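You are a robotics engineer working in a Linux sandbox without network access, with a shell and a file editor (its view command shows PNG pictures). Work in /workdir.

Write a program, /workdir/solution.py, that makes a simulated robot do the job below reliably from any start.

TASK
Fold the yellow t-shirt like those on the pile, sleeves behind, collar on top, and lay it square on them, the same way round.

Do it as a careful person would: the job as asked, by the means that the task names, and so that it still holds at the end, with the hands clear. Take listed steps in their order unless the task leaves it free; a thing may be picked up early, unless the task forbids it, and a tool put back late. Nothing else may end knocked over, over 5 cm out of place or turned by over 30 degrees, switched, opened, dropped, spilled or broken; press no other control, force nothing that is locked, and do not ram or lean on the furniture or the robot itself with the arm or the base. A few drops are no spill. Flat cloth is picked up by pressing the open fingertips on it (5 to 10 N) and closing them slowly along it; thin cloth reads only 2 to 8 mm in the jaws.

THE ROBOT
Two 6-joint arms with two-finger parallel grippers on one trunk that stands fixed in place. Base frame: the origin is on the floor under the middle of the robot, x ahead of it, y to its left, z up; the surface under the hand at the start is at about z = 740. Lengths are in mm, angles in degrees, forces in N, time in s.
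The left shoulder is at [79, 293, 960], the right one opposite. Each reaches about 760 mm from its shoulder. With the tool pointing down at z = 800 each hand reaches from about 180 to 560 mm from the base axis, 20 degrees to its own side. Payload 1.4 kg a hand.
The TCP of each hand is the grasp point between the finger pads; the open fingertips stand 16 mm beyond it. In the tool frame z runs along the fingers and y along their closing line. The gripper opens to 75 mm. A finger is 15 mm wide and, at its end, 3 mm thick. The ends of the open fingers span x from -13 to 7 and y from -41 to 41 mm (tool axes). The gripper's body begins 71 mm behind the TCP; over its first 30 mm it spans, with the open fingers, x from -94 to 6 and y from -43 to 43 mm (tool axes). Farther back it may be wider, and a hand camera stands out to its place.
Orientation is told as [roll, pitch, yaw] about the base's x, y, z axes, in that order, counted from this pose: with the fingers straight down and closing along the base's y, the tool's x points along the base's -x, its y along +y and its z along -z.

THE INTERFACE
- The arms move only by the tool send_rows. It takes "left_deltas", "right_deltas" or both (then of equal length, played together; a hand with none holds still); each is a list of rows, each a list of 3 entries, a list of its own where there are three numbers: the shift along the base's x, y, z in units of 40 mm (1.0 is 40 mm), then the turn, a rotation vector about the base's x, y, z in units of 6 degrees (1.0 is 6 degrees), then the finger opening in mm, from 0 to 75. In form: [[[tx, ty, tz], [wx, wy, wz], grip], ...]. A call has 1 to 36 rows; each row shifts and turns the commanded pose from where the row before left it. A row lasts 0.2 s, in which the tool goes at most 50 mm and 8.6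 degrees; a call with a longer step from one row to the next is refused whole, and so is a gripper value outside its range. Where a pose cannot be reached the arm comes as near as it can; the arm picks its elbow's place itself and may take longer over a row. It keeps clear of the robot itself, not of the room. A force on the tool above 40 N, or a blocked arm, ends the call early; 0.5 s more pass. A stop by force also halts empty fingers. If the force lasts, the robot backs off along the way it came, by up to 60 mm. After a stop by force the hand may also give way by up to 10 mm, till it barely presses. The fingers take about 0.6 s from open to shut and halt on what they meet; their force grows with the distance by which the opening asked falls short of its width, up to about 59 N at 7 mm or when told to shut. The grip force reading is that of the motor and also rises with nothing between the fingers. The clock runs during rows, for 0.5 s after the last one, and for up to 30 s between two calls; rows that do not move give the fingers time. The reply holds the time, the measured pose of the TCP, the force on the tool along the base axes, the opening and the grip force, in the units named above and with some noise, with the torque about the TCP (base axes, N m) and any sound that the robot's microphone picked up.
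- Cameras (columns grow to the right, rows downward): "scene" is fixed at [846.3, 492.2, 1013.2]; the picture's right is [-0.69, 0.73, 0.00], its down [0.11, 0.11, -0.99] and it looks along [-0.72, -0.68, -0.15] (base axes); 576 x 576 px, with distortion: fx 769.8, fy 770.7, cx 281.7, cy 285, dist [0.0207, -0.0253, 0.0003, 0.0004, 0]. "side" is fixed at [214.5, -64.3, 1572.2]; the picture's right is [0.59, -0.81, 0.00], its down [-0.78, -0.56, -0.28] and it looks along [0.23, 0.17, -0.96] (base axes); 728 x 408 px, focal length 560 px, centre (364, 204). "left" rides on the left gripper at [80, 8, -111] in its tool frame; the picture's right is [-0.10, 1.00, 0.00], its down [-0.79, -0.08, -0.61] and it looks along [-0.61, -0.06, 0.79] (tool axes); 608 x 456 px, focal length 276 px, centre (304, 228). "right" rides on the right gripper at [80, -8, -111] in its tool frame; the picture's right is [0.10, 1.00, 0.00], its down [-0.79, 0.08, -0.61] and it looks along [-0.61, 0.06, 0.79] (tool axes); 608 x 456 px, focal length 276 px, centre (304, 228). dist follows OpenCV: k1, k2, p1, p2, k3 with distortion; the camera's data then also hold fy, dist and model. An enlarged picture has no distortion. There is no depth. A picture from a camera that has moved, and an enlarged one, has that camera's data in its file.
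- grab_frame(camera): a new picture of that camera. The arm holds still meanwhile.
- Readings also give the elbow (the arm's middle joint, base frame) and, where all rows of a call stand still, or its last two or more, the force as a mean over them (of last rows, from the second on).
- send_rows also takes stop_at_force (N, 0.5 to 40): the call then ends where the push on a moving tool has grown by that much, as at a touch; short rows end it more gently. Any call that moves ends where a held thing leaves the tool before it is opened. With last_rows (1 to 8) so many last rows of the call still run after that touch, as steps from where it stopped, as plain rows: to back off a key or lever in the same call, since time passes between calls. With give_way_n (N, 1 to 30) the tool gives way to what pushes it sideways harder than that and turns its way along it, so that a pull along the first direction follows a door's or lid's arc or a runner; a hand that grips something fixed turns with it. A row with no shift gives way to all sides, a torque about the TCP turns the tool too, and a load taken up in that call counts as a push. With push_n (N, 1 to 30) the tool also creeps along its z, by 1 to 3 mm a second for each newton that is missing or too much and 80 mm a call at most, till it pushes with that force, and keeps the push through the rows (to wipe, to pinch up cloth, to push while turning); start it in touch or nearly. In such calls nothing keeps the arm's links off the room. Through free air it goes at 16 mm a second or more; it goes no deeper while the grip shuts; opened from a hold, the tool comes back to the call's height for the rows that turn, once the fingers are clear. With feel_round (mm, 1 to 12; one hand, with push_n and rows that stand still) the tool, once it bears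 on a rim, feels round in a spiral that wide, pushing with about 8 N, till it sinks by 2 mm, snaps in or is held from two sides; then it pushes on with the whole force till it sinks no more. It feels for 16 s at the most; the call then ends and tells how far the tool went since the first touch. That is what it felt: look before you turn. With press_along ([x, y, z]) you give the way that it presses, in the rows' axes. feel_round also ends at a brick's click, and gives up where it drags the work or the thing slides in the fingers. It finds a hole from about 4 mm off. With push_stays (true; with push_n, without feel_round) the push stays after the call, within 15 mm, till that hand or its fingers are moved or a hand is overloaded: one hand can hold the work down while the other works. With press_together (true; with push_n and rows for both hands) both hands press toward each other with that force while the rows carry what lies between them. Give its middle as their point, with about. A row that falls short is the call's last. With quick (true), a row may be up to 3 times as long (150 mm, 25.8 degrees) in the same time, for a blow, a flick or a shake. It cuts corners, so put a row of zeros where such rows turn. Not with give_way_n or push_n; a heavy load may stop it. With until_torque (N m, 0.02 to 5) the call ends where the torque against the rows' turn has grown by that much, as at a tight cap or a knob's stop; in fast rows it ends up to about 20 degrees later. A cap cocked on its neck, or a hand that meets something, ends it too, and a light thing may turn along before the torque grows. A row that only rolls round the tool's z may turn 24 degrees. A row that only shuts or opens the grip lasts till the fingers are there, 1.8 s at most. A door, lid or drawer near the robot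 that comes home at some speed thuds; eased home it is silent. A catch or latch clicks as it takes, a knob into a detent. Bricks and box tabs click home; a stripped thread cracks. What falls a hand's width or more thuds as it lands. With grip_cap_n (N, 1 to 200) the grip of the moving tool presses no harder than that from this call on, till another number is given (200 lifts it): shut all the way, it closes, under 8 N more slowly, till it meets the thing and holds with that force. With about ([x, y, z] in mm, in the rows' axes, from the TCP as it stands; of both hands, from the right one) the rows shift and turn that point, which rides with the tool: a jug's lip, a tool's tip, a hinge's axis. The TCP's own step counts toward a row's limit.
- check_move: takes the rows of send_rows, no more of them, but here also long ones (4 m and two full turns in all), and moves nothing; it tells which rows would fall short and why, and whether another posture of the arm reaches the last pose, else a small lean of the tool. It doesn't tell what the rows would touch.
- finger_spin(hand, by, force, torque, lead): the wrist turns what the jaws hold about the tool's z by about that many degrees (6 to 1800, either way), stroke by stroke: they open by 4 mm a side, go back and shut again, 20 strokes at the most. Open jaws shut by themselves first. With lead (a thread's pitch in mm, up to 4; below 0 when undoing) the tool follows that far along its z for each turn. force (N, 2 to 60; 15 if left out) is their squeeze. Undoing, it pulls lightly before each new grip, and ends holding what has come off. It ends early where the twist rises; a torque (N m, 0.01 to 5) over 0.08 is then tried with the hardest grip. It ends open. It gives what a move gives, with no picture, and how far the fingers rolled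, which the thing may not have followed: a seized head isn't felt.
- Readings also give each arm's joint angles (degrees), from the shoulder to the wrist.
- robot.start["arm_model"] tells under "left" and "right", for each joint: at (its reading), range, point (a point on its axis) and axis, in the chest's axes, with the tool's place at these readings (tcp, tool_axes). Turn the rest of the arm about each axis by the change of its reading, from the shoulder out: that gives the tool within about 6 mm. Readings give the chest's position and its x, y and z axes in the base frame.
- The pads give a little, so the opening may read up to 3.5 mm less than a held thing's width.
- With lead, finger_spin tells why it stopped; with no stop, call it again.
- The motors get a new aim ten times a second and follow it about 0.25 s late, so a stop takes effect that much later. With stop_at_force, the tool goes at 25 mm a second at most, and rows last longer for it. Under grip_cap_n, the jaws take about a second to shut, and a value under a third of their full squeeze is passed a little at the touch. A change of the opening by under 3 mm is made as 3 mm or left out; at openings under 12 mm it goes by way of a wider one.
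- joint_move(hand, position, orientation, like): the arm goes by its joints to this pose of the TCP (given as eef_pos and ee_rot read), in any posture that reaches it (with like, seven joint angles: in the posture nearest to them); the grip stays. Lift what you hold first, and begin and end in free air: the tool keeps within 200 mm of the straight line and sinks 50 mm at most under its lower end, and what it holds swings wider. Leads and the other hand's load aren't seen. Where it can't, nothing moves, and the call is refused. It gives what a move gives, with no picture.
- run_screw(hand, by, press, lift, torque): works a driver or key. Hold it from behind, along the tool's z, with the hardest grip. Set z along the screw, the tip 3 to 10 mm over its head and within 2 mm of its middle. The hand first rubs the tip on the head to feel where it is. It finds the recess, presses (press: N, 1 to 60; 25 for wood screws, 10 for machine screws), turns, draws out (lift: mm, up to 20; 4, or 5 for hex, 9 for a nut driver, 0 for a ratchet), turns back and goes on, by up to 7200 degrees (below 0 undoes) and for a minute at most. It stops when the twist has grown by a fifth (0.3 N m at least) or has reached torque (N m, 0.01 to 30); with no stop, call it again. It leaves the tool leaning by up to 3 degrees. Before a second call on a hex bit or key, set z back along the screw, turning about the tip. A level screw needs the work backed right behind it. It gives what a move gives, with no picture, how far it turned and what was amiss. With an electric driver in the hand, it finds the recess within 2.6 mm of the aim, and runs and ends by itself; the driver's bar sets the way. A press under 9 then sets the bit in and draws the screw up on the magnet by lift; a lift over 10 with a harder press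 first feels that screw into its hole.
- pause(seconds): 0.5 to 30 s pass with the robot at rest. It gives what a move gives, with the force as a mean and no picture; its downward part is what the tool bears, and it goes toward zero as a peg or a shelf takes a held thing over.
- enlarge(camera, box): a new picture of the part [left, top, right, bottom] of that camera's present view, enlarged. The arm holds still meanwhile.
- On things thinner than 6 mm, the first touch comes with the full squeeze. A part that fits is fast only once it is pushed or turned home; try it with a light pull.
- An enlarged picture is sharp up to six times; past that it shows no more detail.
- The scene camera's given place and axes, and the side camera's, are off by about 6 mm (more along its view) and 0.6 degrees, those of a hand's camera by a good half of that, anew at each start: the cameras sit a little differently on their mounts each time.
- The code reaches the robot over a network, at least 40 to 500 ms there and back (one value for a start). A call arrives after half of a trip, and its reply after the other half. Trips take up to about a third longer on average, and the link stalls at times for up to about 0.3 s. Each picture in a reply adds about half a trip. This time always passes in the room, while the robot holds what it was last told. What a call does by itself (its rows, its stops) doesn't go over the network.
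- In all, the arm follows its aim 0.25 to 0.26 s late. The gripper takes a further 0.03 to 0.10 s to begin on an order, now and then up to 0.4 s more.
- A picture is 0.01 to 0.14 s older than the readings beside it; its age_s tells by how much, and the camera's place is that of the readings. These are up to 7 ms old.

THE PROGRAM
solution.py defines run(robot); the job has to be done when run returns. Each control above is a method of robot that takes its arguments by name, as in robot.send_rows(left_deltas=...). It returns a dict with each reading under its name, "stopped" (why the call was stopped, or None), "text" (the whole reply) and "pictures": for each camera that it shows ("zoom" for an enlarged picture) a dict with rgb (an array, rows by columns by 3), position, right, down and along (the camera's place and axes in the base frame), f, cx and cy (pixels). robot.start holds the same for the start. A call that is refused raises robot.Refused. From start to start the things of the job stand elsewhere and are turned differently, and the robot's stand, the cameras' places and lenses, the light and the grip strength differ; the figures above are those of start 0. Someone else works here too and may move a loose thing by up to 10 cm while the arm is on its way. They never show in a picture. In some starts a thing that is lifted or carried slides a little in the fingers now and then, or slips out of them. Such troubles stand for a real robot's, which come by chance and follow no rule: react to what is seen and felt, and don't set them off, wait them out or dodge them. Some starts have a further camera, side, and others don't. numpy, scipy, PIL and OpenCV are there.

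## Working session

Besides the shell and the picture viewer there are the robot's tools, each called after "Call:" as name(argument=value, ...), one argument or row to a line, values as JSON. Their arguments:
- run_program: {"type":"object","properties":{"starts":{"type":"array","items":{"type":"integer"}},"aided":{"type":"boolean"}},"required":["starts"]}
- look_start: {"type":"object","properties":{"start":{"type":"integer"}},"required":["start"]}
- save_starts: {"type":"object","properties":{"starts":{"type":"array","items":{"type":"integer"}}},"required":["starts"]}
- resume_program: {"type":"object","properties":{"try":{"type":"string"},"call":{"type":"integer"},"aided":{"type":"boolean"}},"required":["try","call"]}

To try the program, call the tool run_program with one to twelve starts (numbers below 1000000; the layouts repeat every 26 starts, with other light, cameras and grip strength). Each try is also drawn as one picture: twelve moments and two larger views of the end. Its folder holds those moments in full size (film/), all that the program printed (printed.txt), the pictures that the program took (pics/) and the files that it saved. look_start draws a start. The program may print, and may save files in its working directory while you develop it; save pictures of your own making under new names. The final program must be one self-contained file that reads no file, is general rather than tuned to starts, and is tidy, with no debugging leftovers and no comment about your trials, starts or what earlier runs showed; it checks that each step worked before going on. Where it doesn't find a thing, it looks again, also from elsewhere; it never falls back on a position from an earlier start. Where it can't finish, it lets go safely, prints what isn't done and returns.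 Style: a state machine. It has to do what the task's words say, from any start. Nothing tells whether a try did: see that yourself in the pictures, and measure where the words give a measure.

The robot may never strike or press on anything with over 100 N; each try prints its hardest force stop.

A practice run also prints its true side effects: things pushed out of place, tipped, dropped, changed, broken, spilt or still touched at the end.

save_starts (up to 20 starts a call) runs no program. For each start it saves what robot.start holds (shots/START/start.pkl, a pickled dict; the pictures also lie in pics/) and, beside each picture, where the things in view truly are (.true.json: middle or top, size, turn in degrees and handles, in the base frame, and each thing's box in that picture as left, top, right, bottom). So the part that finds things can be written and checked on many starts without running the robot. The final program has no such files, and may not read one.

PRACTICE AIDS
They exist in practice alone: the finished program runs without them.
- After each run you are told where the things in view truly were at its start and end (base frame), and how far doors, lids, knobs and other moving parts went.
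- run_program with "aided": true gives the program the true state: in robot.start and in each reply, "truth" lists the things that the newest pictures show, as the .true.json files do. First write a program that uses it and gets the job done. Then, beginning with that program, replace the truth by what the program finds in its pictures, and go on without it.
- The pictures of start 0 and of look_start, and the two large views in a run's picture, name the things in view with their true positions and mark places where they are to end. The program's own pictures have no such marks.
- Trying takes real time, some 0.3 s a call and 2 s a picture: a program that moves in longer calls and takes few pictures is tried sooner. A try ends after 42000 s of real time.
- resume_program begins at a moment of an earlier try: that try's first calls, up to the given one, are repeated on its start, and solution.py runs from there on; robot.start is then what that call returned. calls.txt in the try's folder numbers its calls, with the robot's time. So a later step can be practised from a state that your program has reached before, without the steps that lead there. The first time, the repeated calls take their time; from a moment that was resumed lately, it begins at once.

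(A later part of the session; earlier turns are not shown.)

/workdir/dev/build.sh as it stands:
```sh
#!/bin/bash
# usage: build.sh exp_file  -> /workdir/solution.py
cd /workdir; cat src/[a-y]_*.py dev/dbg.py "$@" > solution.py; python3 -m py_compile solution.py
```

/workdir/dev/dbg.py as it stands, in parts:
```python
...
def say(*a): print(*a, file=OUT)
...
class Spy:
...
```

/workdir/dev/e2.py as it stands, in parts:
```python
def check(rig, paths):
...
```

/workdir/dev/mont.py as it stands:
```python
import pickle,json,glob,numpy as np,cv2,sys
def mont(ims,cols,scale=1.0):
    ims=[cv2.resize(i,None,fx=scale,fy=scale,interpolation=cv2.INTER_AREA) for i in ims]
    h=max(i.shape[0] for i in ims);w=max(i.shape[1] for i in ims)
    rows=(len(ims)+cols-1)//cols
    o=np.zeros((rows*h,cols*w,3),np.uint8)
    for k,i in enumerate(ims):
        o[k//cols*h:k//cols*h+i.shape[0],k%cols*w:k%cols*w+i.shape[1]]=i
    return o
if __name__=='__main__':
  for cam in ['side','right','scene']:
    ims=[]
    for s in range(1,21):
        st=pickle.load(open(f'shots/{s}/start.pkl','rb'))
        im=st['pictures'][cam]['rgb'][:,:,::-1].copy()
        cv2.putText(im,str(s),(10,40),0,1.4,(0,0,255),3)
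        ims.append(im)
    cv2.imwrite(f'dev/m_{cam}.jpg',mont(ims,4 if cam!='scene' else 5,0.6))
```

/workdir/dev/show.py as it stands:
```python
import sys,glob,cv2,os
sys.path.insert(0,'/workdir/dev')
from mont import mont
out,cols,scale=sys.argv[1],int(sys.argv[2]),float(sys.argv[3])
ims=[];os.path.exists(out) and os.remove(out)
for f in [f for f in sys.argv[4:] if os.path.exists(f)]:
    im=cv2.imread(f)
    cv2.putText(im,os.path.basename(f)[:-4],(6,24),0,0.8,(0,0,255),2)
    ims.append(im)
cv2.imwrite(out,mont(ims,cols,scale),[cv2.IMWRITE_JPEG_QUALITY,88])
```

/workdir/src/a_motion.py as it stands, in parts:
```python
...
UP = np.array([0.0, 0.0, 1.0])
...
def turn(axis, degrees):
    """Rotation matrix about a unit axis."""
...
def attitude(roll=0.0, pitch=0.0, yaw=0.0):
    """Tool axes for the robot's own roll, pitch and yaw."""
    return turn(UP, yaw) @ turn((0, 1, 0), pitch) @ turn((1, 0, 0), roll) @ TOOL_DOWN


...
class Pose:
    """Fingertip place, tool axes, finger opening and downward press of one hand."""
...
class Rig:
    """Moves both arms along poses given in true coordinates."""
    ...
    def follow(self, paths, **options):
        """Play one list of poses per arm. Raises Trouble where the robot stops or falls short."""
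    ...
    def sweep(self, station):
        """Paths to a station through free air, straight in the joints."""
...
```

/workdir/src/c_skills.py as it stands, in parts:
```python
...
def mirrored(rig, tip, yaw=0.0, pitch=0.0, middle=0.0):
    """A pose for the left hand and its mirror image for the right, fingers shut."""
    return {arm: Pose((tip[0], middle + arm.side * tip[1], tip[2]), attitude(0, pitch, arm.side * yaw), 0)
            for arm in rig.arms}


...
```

Call:
run_program(
  starts=[1,34,63,90,106,142],
  aided=true,
)

```text
start 1: the program ran to its end; ended at 48 s after 45 calls; force stops 0; side effects: wj tee is still touched; picture: runs/011_start1/film.png
truly, at the start (base frame, mm): yellow t-shirt middle [446.0, 55.0, 742.0], its own corners (two of the hem, then the upper outer ends) [[226.0, -126.0, 742.0], [204.0, 206.0, 742.0], [544.0, 315.0, 743.0], [577.0, -189.0, 743.0]], the middle of its top edge [648.0, 69.0, 742.0], 100% lying open; folded yellow t-shirt middle [297.0, -369.0, 792.0], turned -99.0 degrees; folded yellow t-shirt middle [299.0, -382.0, 771.0], turned -98.0 degrees; folded yellow t-shirt middle [305.0, -378.0, 750.0], turned -101.0 degrees
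truly, at the end (base frame, mm): yellow t-shirt middle [459.0, -18.0, 745.0], its own corners (two of the hem, then the upper outer ends) [[236.0, -154.0, 742.0], [262.0, 43.0, 757.0], [578.0, 3.0, 757.0], [584.0, -218.0, 742.0]], the middle of its top edge [655.0, 39.0, 742.0], 71% lying open; folded yellow t-shirt middle [297.0, -369.0, 792.0], turned -99.0 degrees; folded yellow t-shirt middle [305.0, -378.0, 750.0], turned -101.0 degrees; folded yellow t-shirt middle [299.0, -382.0, 771.0], turned -98.0 degrees; leaflet middle [976.0, 0.0, 873.0], turned 90.0 degrees
TROUBLE the left hand does not reach [562.0 -9.0 792.0]

start 34: the program ran to its end; ended at 78 s after 68 calls; force stops 0; side effects: wj tee is still touched; picture: runs/011_start34/film.png
truly, at the start (base frame, mm): yellow t-shirt middle [476.0, 73.0, 742.0], its own corners (two of the hem, then the upper outer ends) [[313.0, -161.0, 742.0], [202.0, 153.0, 742.0], [500.0, 349.0, 743.0], [668.0, -126.0, 743.0]], the middle of its top edge [667.0, 141.0, 742.0], 100% lying open; folded yellow t-shirt middle [367.0, -401.0, 792.0], turned -103.0 degrees; folded yellow t-shirt middle [368.0, -414.0, 771.0], turned -102.0 degrees; folded yellow t-shirt middle [374.0, -408.0, 750.0], turned -105.0 degrees
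truly, at the end (base frame, mm): yellow t-shirt middle [466.0, -9.0, 749.0], its own corners (two of the hem, then the upper outer ends) [[270.0, -40.0, 750.0], [260.0, 33.0, 765.0], [579.0, -6.0, 750.0], [585.0, 33.0, 760.0]], the middle of its top edge [661.0, 3.0, 742.0], 45% lying open; folded yellow t-shirt middle [367.0, -401.0, 792.0], turned -103.0 degrees; folded yellow t-shirt middle [374.0, -408.0, 750.0], turned -105.0 degrees; folded yellow t-shirt middle [368.0, -414.0, 771.0], turned -102.0 degrees; leaflet middle [976.0, -50.0, 873.0], turned 90.0 degrees
TROUBLE the right hand does not reach [566.0 37.0 800.0]

start 63: the program ran to its end; ended at 56 s after 44 calls; force stops 0; side effects: wj tee is still touched; picture: runs/011_start63/film.png
truly, at the start (base frame, mm): yellow t-shirt middle [465.0, 112.0, 742.0], its own corners (two of the hem, then the upper outer ends) [[192.0, 28.0, 742.0], [298.0, 344.0, 742.0], [654.0, 315.0, 743.0], [493.0, -164.0, 743.0]], the middle of its top edge [657.0, 48.0, 742.0], 100% lying open; folded yellow t-shirt middle [384.0, -370.0, 792.0], turned -81.0 degrees; folded yellow t-shirt middle [390.0, -371.0, 771.0], turned -79.0 degrees; folded yellow t-shirt middle [395.0, -364.0, 750.0], turned -82.0 degrees
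truly, at the end (base frame, mm): yellow t-shirt middle [462.0, -22.0, 745.0], its own corners (two of the hem, then the upper outer ends) [[232.0, -153.0, 742.0], [261.0, 49.0, 754.0], [592.0, -3.0, 757.0], [573.0, -233.0, 742.0]], the middle of its top edge [659.0, 19.0, 742.0], 72% lying open; folded yellow t-shirt middle [395.0, -364.0, 750.0], turned -82.0 degrees; folded yellow t-shirt middle [384.0, -370.0, 792.0], turned -81.0 degrees; leaflet middle [976.0, 0.0, 873.0], turned 90.0 degrees
TROUBLE the left hand does not reach [570.0 -4.0 793.0]

start 90: the program ran to its end; ended at 81 s after 75 calls; force stops 0; side effects: none; picture: runs/011_start90/film.png
truly, at the start (base frame, mm): yellow t-shirt middle [498.0, -28.0, 742.0], its own corners (two of the hem, then the upper outer ends) [[225.0, -112.0, 742.0], [331.0, 203.0, 742.0], [687.0, 175.0, 743.0], [527.0, -304.0, 743.0]], the middle of its top edge [690.0, -92.0, 742.0], 100% lying open; folded yellow t-shirt middle [357.0, -497.0, 792.0], turned -101.0 degrees; folded yellow t-shirt middle [358.0, -511.0, 771.0], turned -100.0 degrees; folded yellow t-shirt middle [365.0, -505.0, 750.0], turned -102.0 degrees
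truly, at the end (base frame, mm): yellow t-shirt middle [476.0, -17.0, 749.0], its own corners (two of the hem, then the upper outer ends) [[272.0, -45.0, 756.0], [281.0, 33.0, 758.0], [588.0, -43.0, 752.0], [587.0, 10.0, 769.0]], the middle of its top edge [674.0, -25.0, 742.0], 43% lying open; folded yellow t-shirt middle [357.0, -497.0, 792.0], turned -101.0 degrees; folded yellow t-shirt middle [358.0, -511.0, 771.0], turned -100.0 degrees; folded yellow t-shirt middle [365.0, -505.0, 750.0], turned -102.0 degrees; sealed bead pot middle [810.0, 400.0, 779.0], turned 90.0 degrees

start 106: the program ran to its end; ended at 86 s after 75 calls; force stops 0; side effects: none; picture: runs/011_start106/film.png
truly, at the start (base frame, mm): yellow t-shirt middle [498.0, 139.0, 742.0], its own corners (two of the hem, then the upper outer ends) [[315.0, -81.0, 742.0], [232.0, 242.0, 742.0], [546.0, 412.0, 743.0], [672.0, -77.0, 743.0]], the middle of its top edge [694.0, 190.0, 742.0], 100% lying open; folded yellow t-shirt middle [540.0, -360.0, 792.0], turned -93.0 degrees
truly, at the end (base frame, mm): yellow t-shirt middle [469.0, -13.0, 750.0], its own corners (two of the hem, then the upper outer ends) [[283.0, -37.0, 754.0], [290.0, 30.0, 757.0], [582.0, -16.0, 749.0], [588.0, 24.0, 761.0]], the middle of its top edge [664.0, -7.0, 742.0], 39% lying open; folded yellow t-shirt middle [540.0, -360.0, 792.0], turned -93.0 degrees; folded yellow t-shirt middle [544.0, -368.0, 771.0], turned -91.0 degrees; folded yellow t-shirt middle [549.0, -365.0, 750.0], turned -94.0 degrees

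start 142: the program ran to its end; ended at 84 s after 69 calls; force stops 0; side effects: wj tee is still touched; picture: runs/011_start142/film.png
truly, at the start (base frame, mm): yellow t-shirt middle [498.0, -28.0, 742.0], its own corners (two of the hem, then the upper outer ends) [[225.0, -112.0, 742.0], [331.0, 204.0, 742.0], [687.0, 175.0, 743.0], [527.0, -303.0, 743.0]], the middle of its top edge [690.0, -92.0, 742.0], 100% lying open; folded yellow t-shirt middle [357.0, -496.0, 792.0], turned -101.0 degrees; folded yellow t-shirt middle [358.0, -511.0, 771.0], turned -100.0 degrees; folded yellow t-shirt middle [365.0, -505.0, 750.0], turned -102.0 degrees
truly, at the end (base frame, mm): yellow t-shirt middle [463.0, -10.0, 750.0], its own corners (two of the hem, then the upper outer ends) [[278.0, -26.0, 750.0], [275.0, 30.0, 764.0], [553.0, -20.0, 749.0], [558.0, 15.0, 752.0]], the middle of its top edge [660.0, -8.0, 742.0], 38% lying open
TROUBLE the right hand does not reach [540.0 7.0 796.0]
```

```bash
cd /workdir/runs; for d in 011_start{1,34,63,90,106,142}; do echo == $d; grep "slide\|allowed" $d/out.txt | grep -v "File\|TRUTH" | cut -c1-200; done; python3 ../dev/show.py ../dev/v.jpg 6 0.6 011_start{1,34,63,90,106,142}/a_slid.jpg 011_start{1,34,63,90,106,142}/c_left.jpg 011_start{1,34,63,90,106,142}/e_right.jpg
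```

```text
== 011_start1
slide with hemR shR 80 30
after slide 1.0 [231.2 -3.7 0.0] 2.4971313575086906 truth [228.0 -5.0 0.0] 3.0405672738916665
fold allowed True
== 011_start34
slide with hemR shR 80 40
after slide 0.9439252336448598 [236.4 2.4 0.0] 0.3943684168121385 truth [235.5 -1.0 0.0] 0.5298880553441137
fold allowed True
fold allowed True
== 011_start63
slide with hemR shR 80 30
after slide 0.7009345794392523 [239.1 0.9 0.0] 2.600005309952499 truth [235.5 -3.5 0.0] 1.0074421109981069
fold allowed True
== 011_start90
slide with hemL shR 80 30
after slide 0.794392523364486 [247.5 -0.6 0.0] -2.113118839468192 truth [241.0 -3.0 0.0] -1.8518742966120927
fold allowed True
fold allowed True
== 011_start106
slide with hemR shR 80 30
after slide 0.985981308411215 [233.7 -1.0 0.0] 1.7951329070892168 truth [236.5 -4.5 0.0] 0.8630229458254801
fold allowed True
fold allowed True
== 011_start142
slide with hemL shR 80 30
after slide 0.8504672897196262 [244.4 5.3 0.0] -3.096166488759604 truth [239.5 7.0 0.0] -2.383188895773073
fold allowed True
fold allowed True
```

View /workdir/dev/v.jpg

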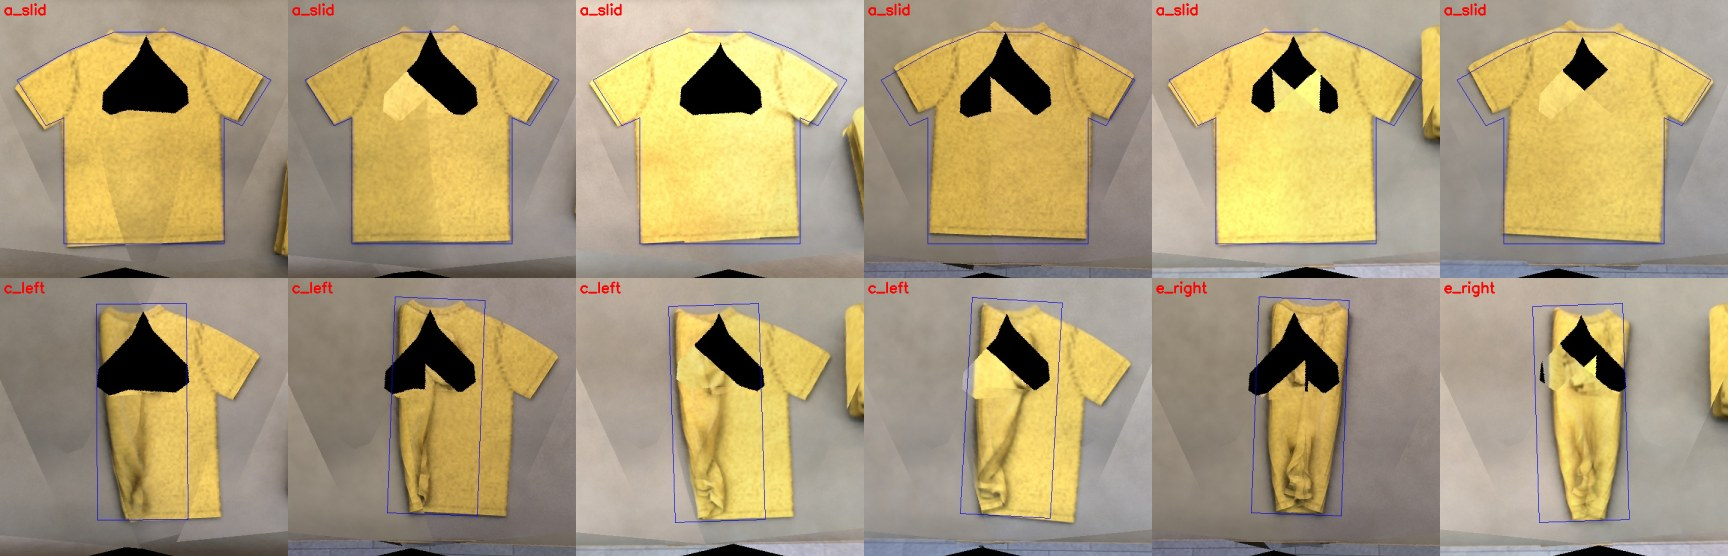

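```bash
cd /workdir/runs; python3 ../dev/show.py ../dev/v.jpg 4 0.7 011_start{34,63,90}/b{1h,3h,1s,3s}.jpg; sed -n '/after slide/,/c_left/p' 011_start34/out.txt | cut -c1-220
```

```text
after slide 0.9439252336448598 [236.4 2.4 0.0] 0.3943684168121385 truth [235.5 -1.0 0.0] 0.5298880553441137
  #33 send_ t=39.6 l [554.5 238.9 821.4] [-2.7 -4.7 2.0] g28.0 F[-4.7 0.1 -0.1] r [253.1 151.5 817.1] [-2.0 -30.3 91.2] g28.0 F[0.3 1.4 1.6]  
  #34 send_ t=40.6 l [558.0 237.7 781.9] [-2.7 -4.9 2.7] g28.0 F[-0.4 -0.3 0.9] r [251.8 147.9 778.2] [-1.4 -29.6 90.5] g28.0 F[-0.4 0.0 0.3]  
  #35 send_ t=41.8 l [561.3 236.2 778.6] [-2.6 -5.7 2.8] g28.0 F[-7.5 1.2 -0.3] r [256.1 152.8 780.6] [-2.3 -30.9 91.0] g28.0 F[-2.2 -3.1 1.5]  
  #36 send_ t=42.8 r [255.8 154.8 781.7] [-2.1 -31.4 91.1] g28.0 F[-2.0 -3.1 0.3]  
  #37 send_ t=44.3 l [553.6 238.3 757.0] [-2.4 -4.1 2.9] g28.0 F[0.1 0.6 7.8] r [251.5 151.6 766.6] [-1.3 -30.8 90.9] g28.0 F[-0.6 -1.5 16.0]  
  #38 send_ t=45.1 r [253.1 150.8 767.3] [-1.4 -30.7 90.8] g28.0 F[-1.8 -4.0 8.2]  
  #39 send_ t=47.3 l [554.4 231.7 756.8] [-1.3 -3.7 2.9] g1.7 F[-5.8 2.6 7.1] r [257.9 151.6 766.7] [0.3 -30.3 90.8] g4.2 F[-3.8 -3.6 8.1]  
fold allowed True
  #43 send_ t=50.5 l [555.1 96.1 853.9] [-3.2 -16.1 -2.5] g1.4 F[5.4 -2.7 1.2] r [270.1 84.6 822.7] [-2.8 -34.9 91.3] g4.2 F[1.4 2.7 -1.5]  
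  #45 send_ t=53.0 l [555.9 -25.3 763.7] [-2.7 -26.5 -7.6] g1.4 F[0.9 -1.0 2.6] r [272.6 21.8 774.7] [-3.2 -40.2 91.9] g4.2 F[-0.1 0.5 1.2]  
  #48 send_ t=55.2 l [563.2 -29.1 820.7] [-3.9 -28.6 -6.9] g29.4 F[-0.2 0.2 -0.1] r [275.9 30.2 829.8] [-3.6 -42.1 91.9] g30.2 F[-0.4 -0.4 -0.6]  
  #49 send_ t=59.1 l [288.1 162.6 961.6] [-1.7 1.9 2.3] g0.0 F[2.3 -1.9 1.3] r [298.5 -163.0 964.8] [-0.2 -1.9 0.5] g0.0 F[0.3 0.0 -2.2]  
  #52 send_ t=62.3 l [462.2 194.1 938.6] [-2.1 -9.4 -57.4] g0.0 F[-5.1 1.0 -2.2] r [472.1 -193.5 941.2] [-2.7 -8.8 60.1] g0.0 F[-4.5 -1.7 -0.8]  
TRUTH c_left [[241.0, -162.0, 742.0], [260.0, 39.0, 758.0], [582.0, 1.0, 757.0], [584.0, -236.0, 742.0]] [665.0, 18.0, 742.0] 775.0 0.72
```

View /workdir/dev/v.jpg

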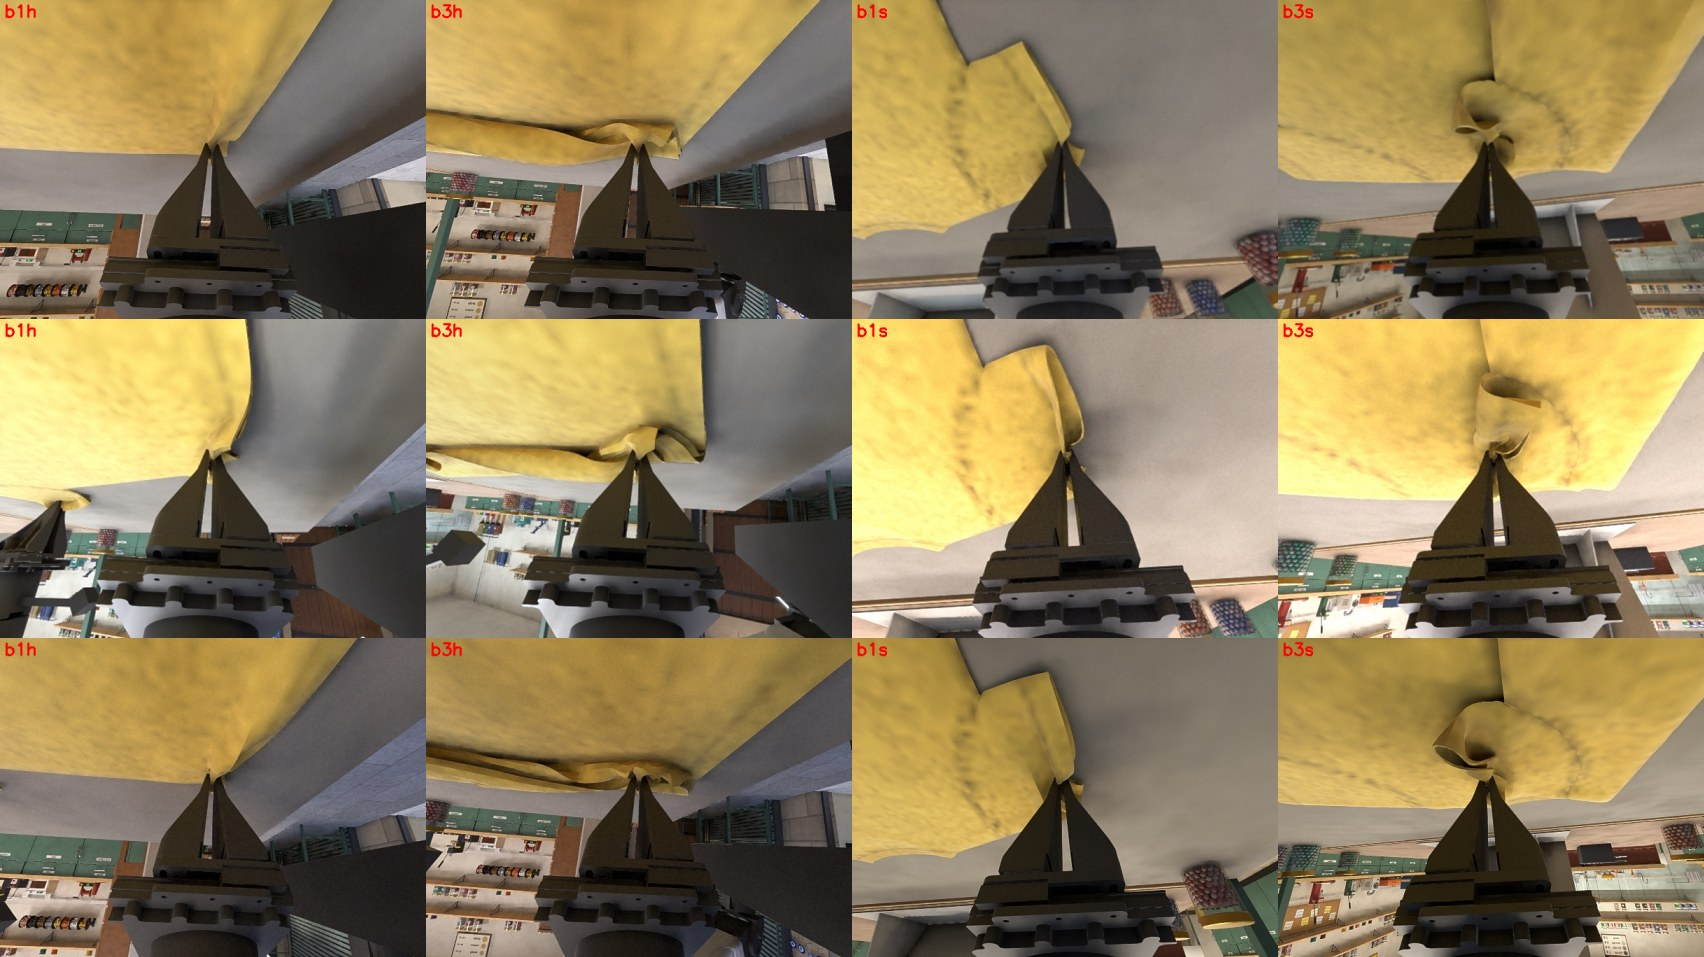

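```bash
cd /workdir/runs; grep -h TRUTH 011_start{90,106,142}/out.txt; ls 011_start106/pics | tail -12 | tr '\n' ' '; python3 - <<'E'
import cv2,glob,numpy as np
ims=[]
for s in (34,90,106,142):
    L=[l.split() for l in open(f'011_start{s}/calls.txt')]
    f=sorted(glob.glob(f'011_start{s}/pics/*_right.png'))
    ims.append(cv2.imread(f[9])[::-1,::-1][60:400,100:608]) if len(f)>9 else 0
    if s in(90,106): ims.append(cv2.imread(f[-2])[::-1,::-1][60:400,0:508])
    print(s,[x[-13:-10] for x in f])
import sys;sys.path.insert(0,'../dev');from mont import mont
cv2.imwrite('../dev/v.jpg',mont(ims,3,1.0))
E
```

```text
TRUTH a_slid [[236.0, -169.0, 742.0], [246.0, 163.0, 743.0], [595.0, 237.0, 742.0], [586.0, -254.0, 741.0]] [674.0, -17.0, 742.0] 755.0 1.0
TRUTH c_left [[235.0, -158.0, 742.0], [278.0, 40.0, 757.0], [585.0, -47.0, 765.0], [579.0, -255.0, 742.0]] [672.0, -5.0, 742.0] 770.0 0.74
TRUTH e_right [[272.0, -45.0, 756.0], [281.0, 33.0, 758.0], [588.0, -43.0, 752.0], [587.0, 10.0, 769.0]] [674.0, -25.0, 742.0] 770.0 0.43
TRUTH a_slid [[241.0, -171.0, 742.0], [232.0, 162.0, 742.0], [578.0, 254.0, 743.0], [586.0, -248.0, 741.0]] [668.0, 2.0, 742.0] 747.0 1.0
TRUTH c_left [[242.0, -154.0, 742.0], [287.0, 38.0, 755.0], [583.0, 10.0, 750.0], [586.0, -230.0, 742.0]] [665.0, 23.0, 742.0] 779.0 0.69
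TRUTH e_right [[283.0, -37.0, 754.0], [290.0, 30.0, 757.0], [582.0, -16.0, 749.0], [588.0, 24.0, 761.0]] [664.0, -7.0, 742.0] 778.0 0.39
TRUTH a_slid [[233.0, -159.0, 742.0], [246.0, 173.0, 742.0], [596.0, 243.0, 742.0], [577.0, -255.0, 742.0]] [672.0, -11.0, 742.0] 747.0 1.0
TRUTH c_left [[226.0, -136.0, 742.0], [274.0, 49.0, 758.0], [556.0, -5.0, 750.0], [568.0, -240.0, 742.0]] [664.0, 8.0, 742.0] 776.0 0.69
079_right.json 079_right.png 080_left.json 080_left.png 084_left.json 084_left.png 085_right.json 085_right.png 087_left.json 087_left.png 088_right.json 088_right.png 34 ['000', '003', '006', '010', '013', '017', '034', '038', '049', '055', '060', '063', '072', '078']
90 ['000', '003', '006', '010', '013', '016', '034', '037', '047', '053', '058', '061', '071', '077', '083', '086']
106 ['000', '003', '006', '010', '013', '016', '032', '036', '047', '053', '058', '061', '072', '079', '085', '088']
142 ['000', '003', '007', '010', '014', '017', '035', '038', '049', '056', '061', '065', '075', '081']
```

View /workdir/dev/v.jpg

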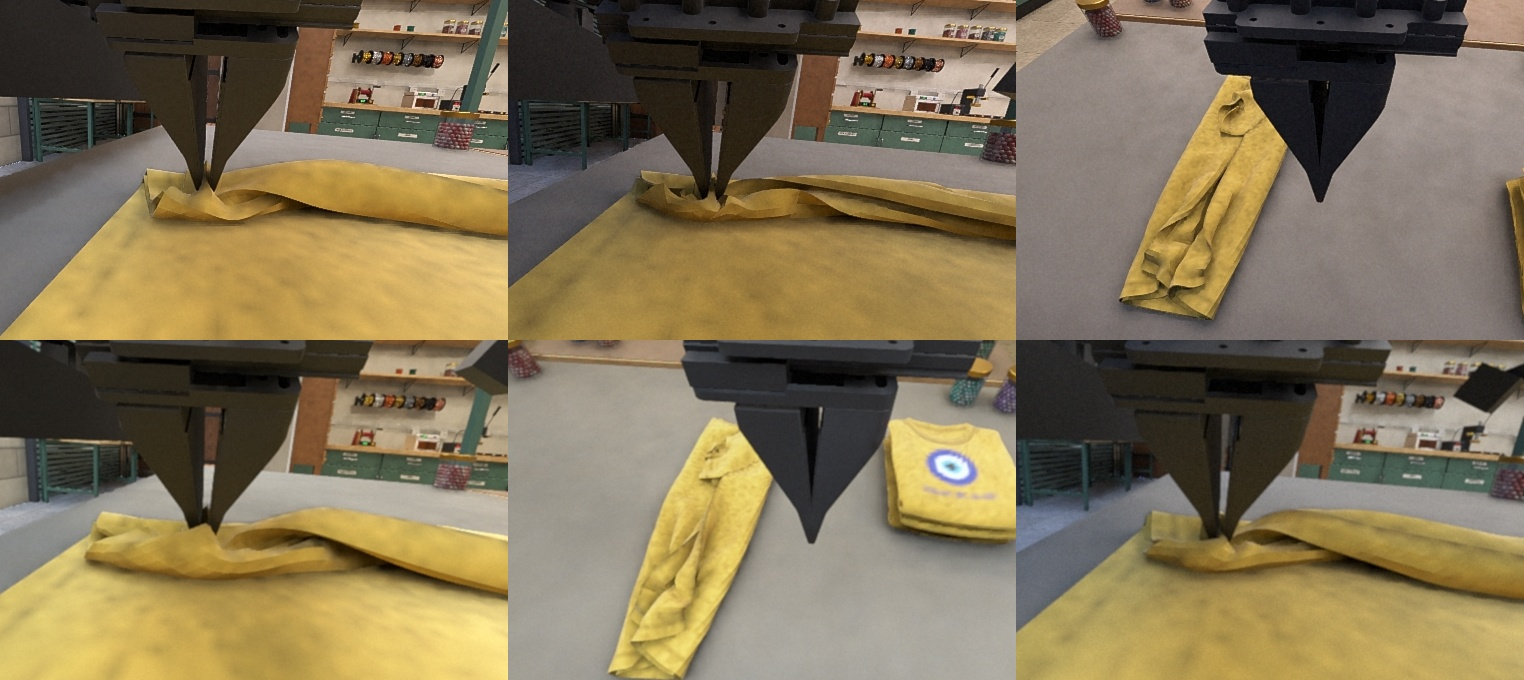

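```bash
cd /workdir; sed -n '1,/^def run/p' dev/e2.py | sed '$d' > dev/e4.py; cat >> dev/e4.py <<'E'
def run(robot):
    rig = Rig(Spy(robot)); L, R = rig.arms
    rig.follow(rig.sweep({L: Pose((300, 420, 900), attitude(), 0), R: Pose((300, -50, 880), attitude(), 0)}))
    Z = (790, 760, 748, 740, 732, 724)
    say('hem pinch, z', Z, 'pitch 6,0,-6,-12,-18')
    for x in (240, 260, 280):
        for yaw in (0, 20, 40):
            say(x, yaw, [check(rig, {R: [Pose((x, 152, z), attitude(0, p, yaw), 30) for z in Z]}) for p in (6, 0, -6, -12, -18)])
    say('scoop lean 10,20,30,45,60')
    for y, h in ((0, 0), (-100, 0), (-100, 25)):
        for x in (260, 300, 340, 380, 420):
            say(x, y, h, [check(rig, {R: [Pose((x, y, z), turn(UP, h) @ attitude(l, 0, 90), 50) for z in (860,) + Z[1:]]}) for l in (10, 20, 30, 45, 60)])
    say(attitude(30, 0, 90)[:, 2] * 10)
    rig.follow(rig.sweep(mirrored(rig, (330, 165, 900))))
    say('half fold lean 15,25,35,45')
    for yaw in (90, 70):
      for x in (240, 260):
        for v in (60, 75):
            o = []
            for l in (15, 25, 35, 45):
                st = [(x, 800, 0), (x, 740, 0), (x, 730, 0), (x + 30, 850, 0), (330, 940, 0), (450, 900, 0), (520, 800, 0), (540, 765, 0)]
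                o.append(check(rig, {a: [Pose((p[0], a.side * v, p[1]), attitude(0, -l, -a.side * yaw), 30) for p in st] for a in rig.arms}))
            say(yaw, x, v, o)
E
dev/build.sh dev/e4.py; python3 dev/dry.py 1
```

```text
dry 1 sim 4 s, real 1 s
```

Call:
run_program(
  starts=[2],
  aided=true,
)

```text
start 2: the program ran to its end; ended at 14 s after 93 calls; force stops 0; side effects: none; picture: runs/012_start2/film.png
truly, at the start (base frame, mm): yellow t-shirt middle [498.0, 139.0, 742.0], its own corners (two of the hem, then the upper outer ends) [[315.0, -81.0, 742.0], [232.0, 242.0, 742.0], [546.0, 412.0, 743.0], [672.0, -77.0, 743.0]], the middle of its top edge [694.0, 190.0, 742.0], 100% lying open
truly, at the end (base frame, mm): yellow t-shirt middle [498.0, 139.0, 742.0], its own corners (two of the hem, then the upper outer ends) [[315.0, -81.0, 742.0], [232.0, 242.0, 742.0], [546.0, 412.0, 743.0], [672.0, -77.0, 743.0]], the middle of its top edge [694.0, 190.0, 742.0], 100% lying open; folded yellow t-shirt middle [540.0, -360.0, 792.0], turned -93.0 degrees; folded yellow t-shirt middle [544.0, -368.0, 771.0], turned -91.0 degrees; folded yellow t-shirt middle [549.0, -365.0, 750.0], turned -94.0 degrees
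```

```bash
cd /workdir/runs; grep -v "#" 012_start2/out.txt | tr -d "',"
```

```text
hem pinch z (790 760 748 740 732 724) pitch 60-6-12-18
240 0 [B5 B3 B3 B2 B2]
240 20 [R  B3 B3 B2 B2]
240 40 [R  B5 B3 B2 B2]
260 0 [.  B4 B3 B2 B2]
260 20 [R  B5 B3 B2 B2]
260 40 [R  R  .  B2 B2]
280 0 [R  .  B3 B2 B2]
280 20 [R  R  .  B2 B2]
280 40 [R  R  .  .  . ]
scoop lean 1020304560
260 0 0 [.  .  R  R  R ]
300 0 0 [.  .  R  R  R ]
340 0 0 [.  R  R  R  R ]
380 0 0 [R  R  R  R  R ]
420 0 0 [R  R  R  R  R ]
260 -100 0 [.  .  .  R  R ]
300 -100 0 [.  .  .  R  R ]
340 -100 0 [.  .  R  R  R ]
380 -100 0 [.  R  R  R  R ]
420 -100 0 [.  R  R  R  R ]
260 -100 25 [.  .  .  R  R ]
300 -100 25 [.  .  R  R  R ]
340 -100 25 [.  .  R  R  R ]
380 -100 25 [.  R  R  R  R ]
420 -100 25 [.  R  R  R  R ]
[-5.0 0.0 -8.7]
half fold lean 15253545
90 240 60 [A1 .  .  . ]
90 240 75 [A1 .  .  . ]
90 260 60 [A1 .  .  . ]
90 260 75 [A1 .  .  . ]
70 240 60 [A1 .  .  . ]
70 240 75 [A1 .  .  . ]
70 260 60 [A1 .  .  . ]
70 260 75 [A1 .  .  . ]
```

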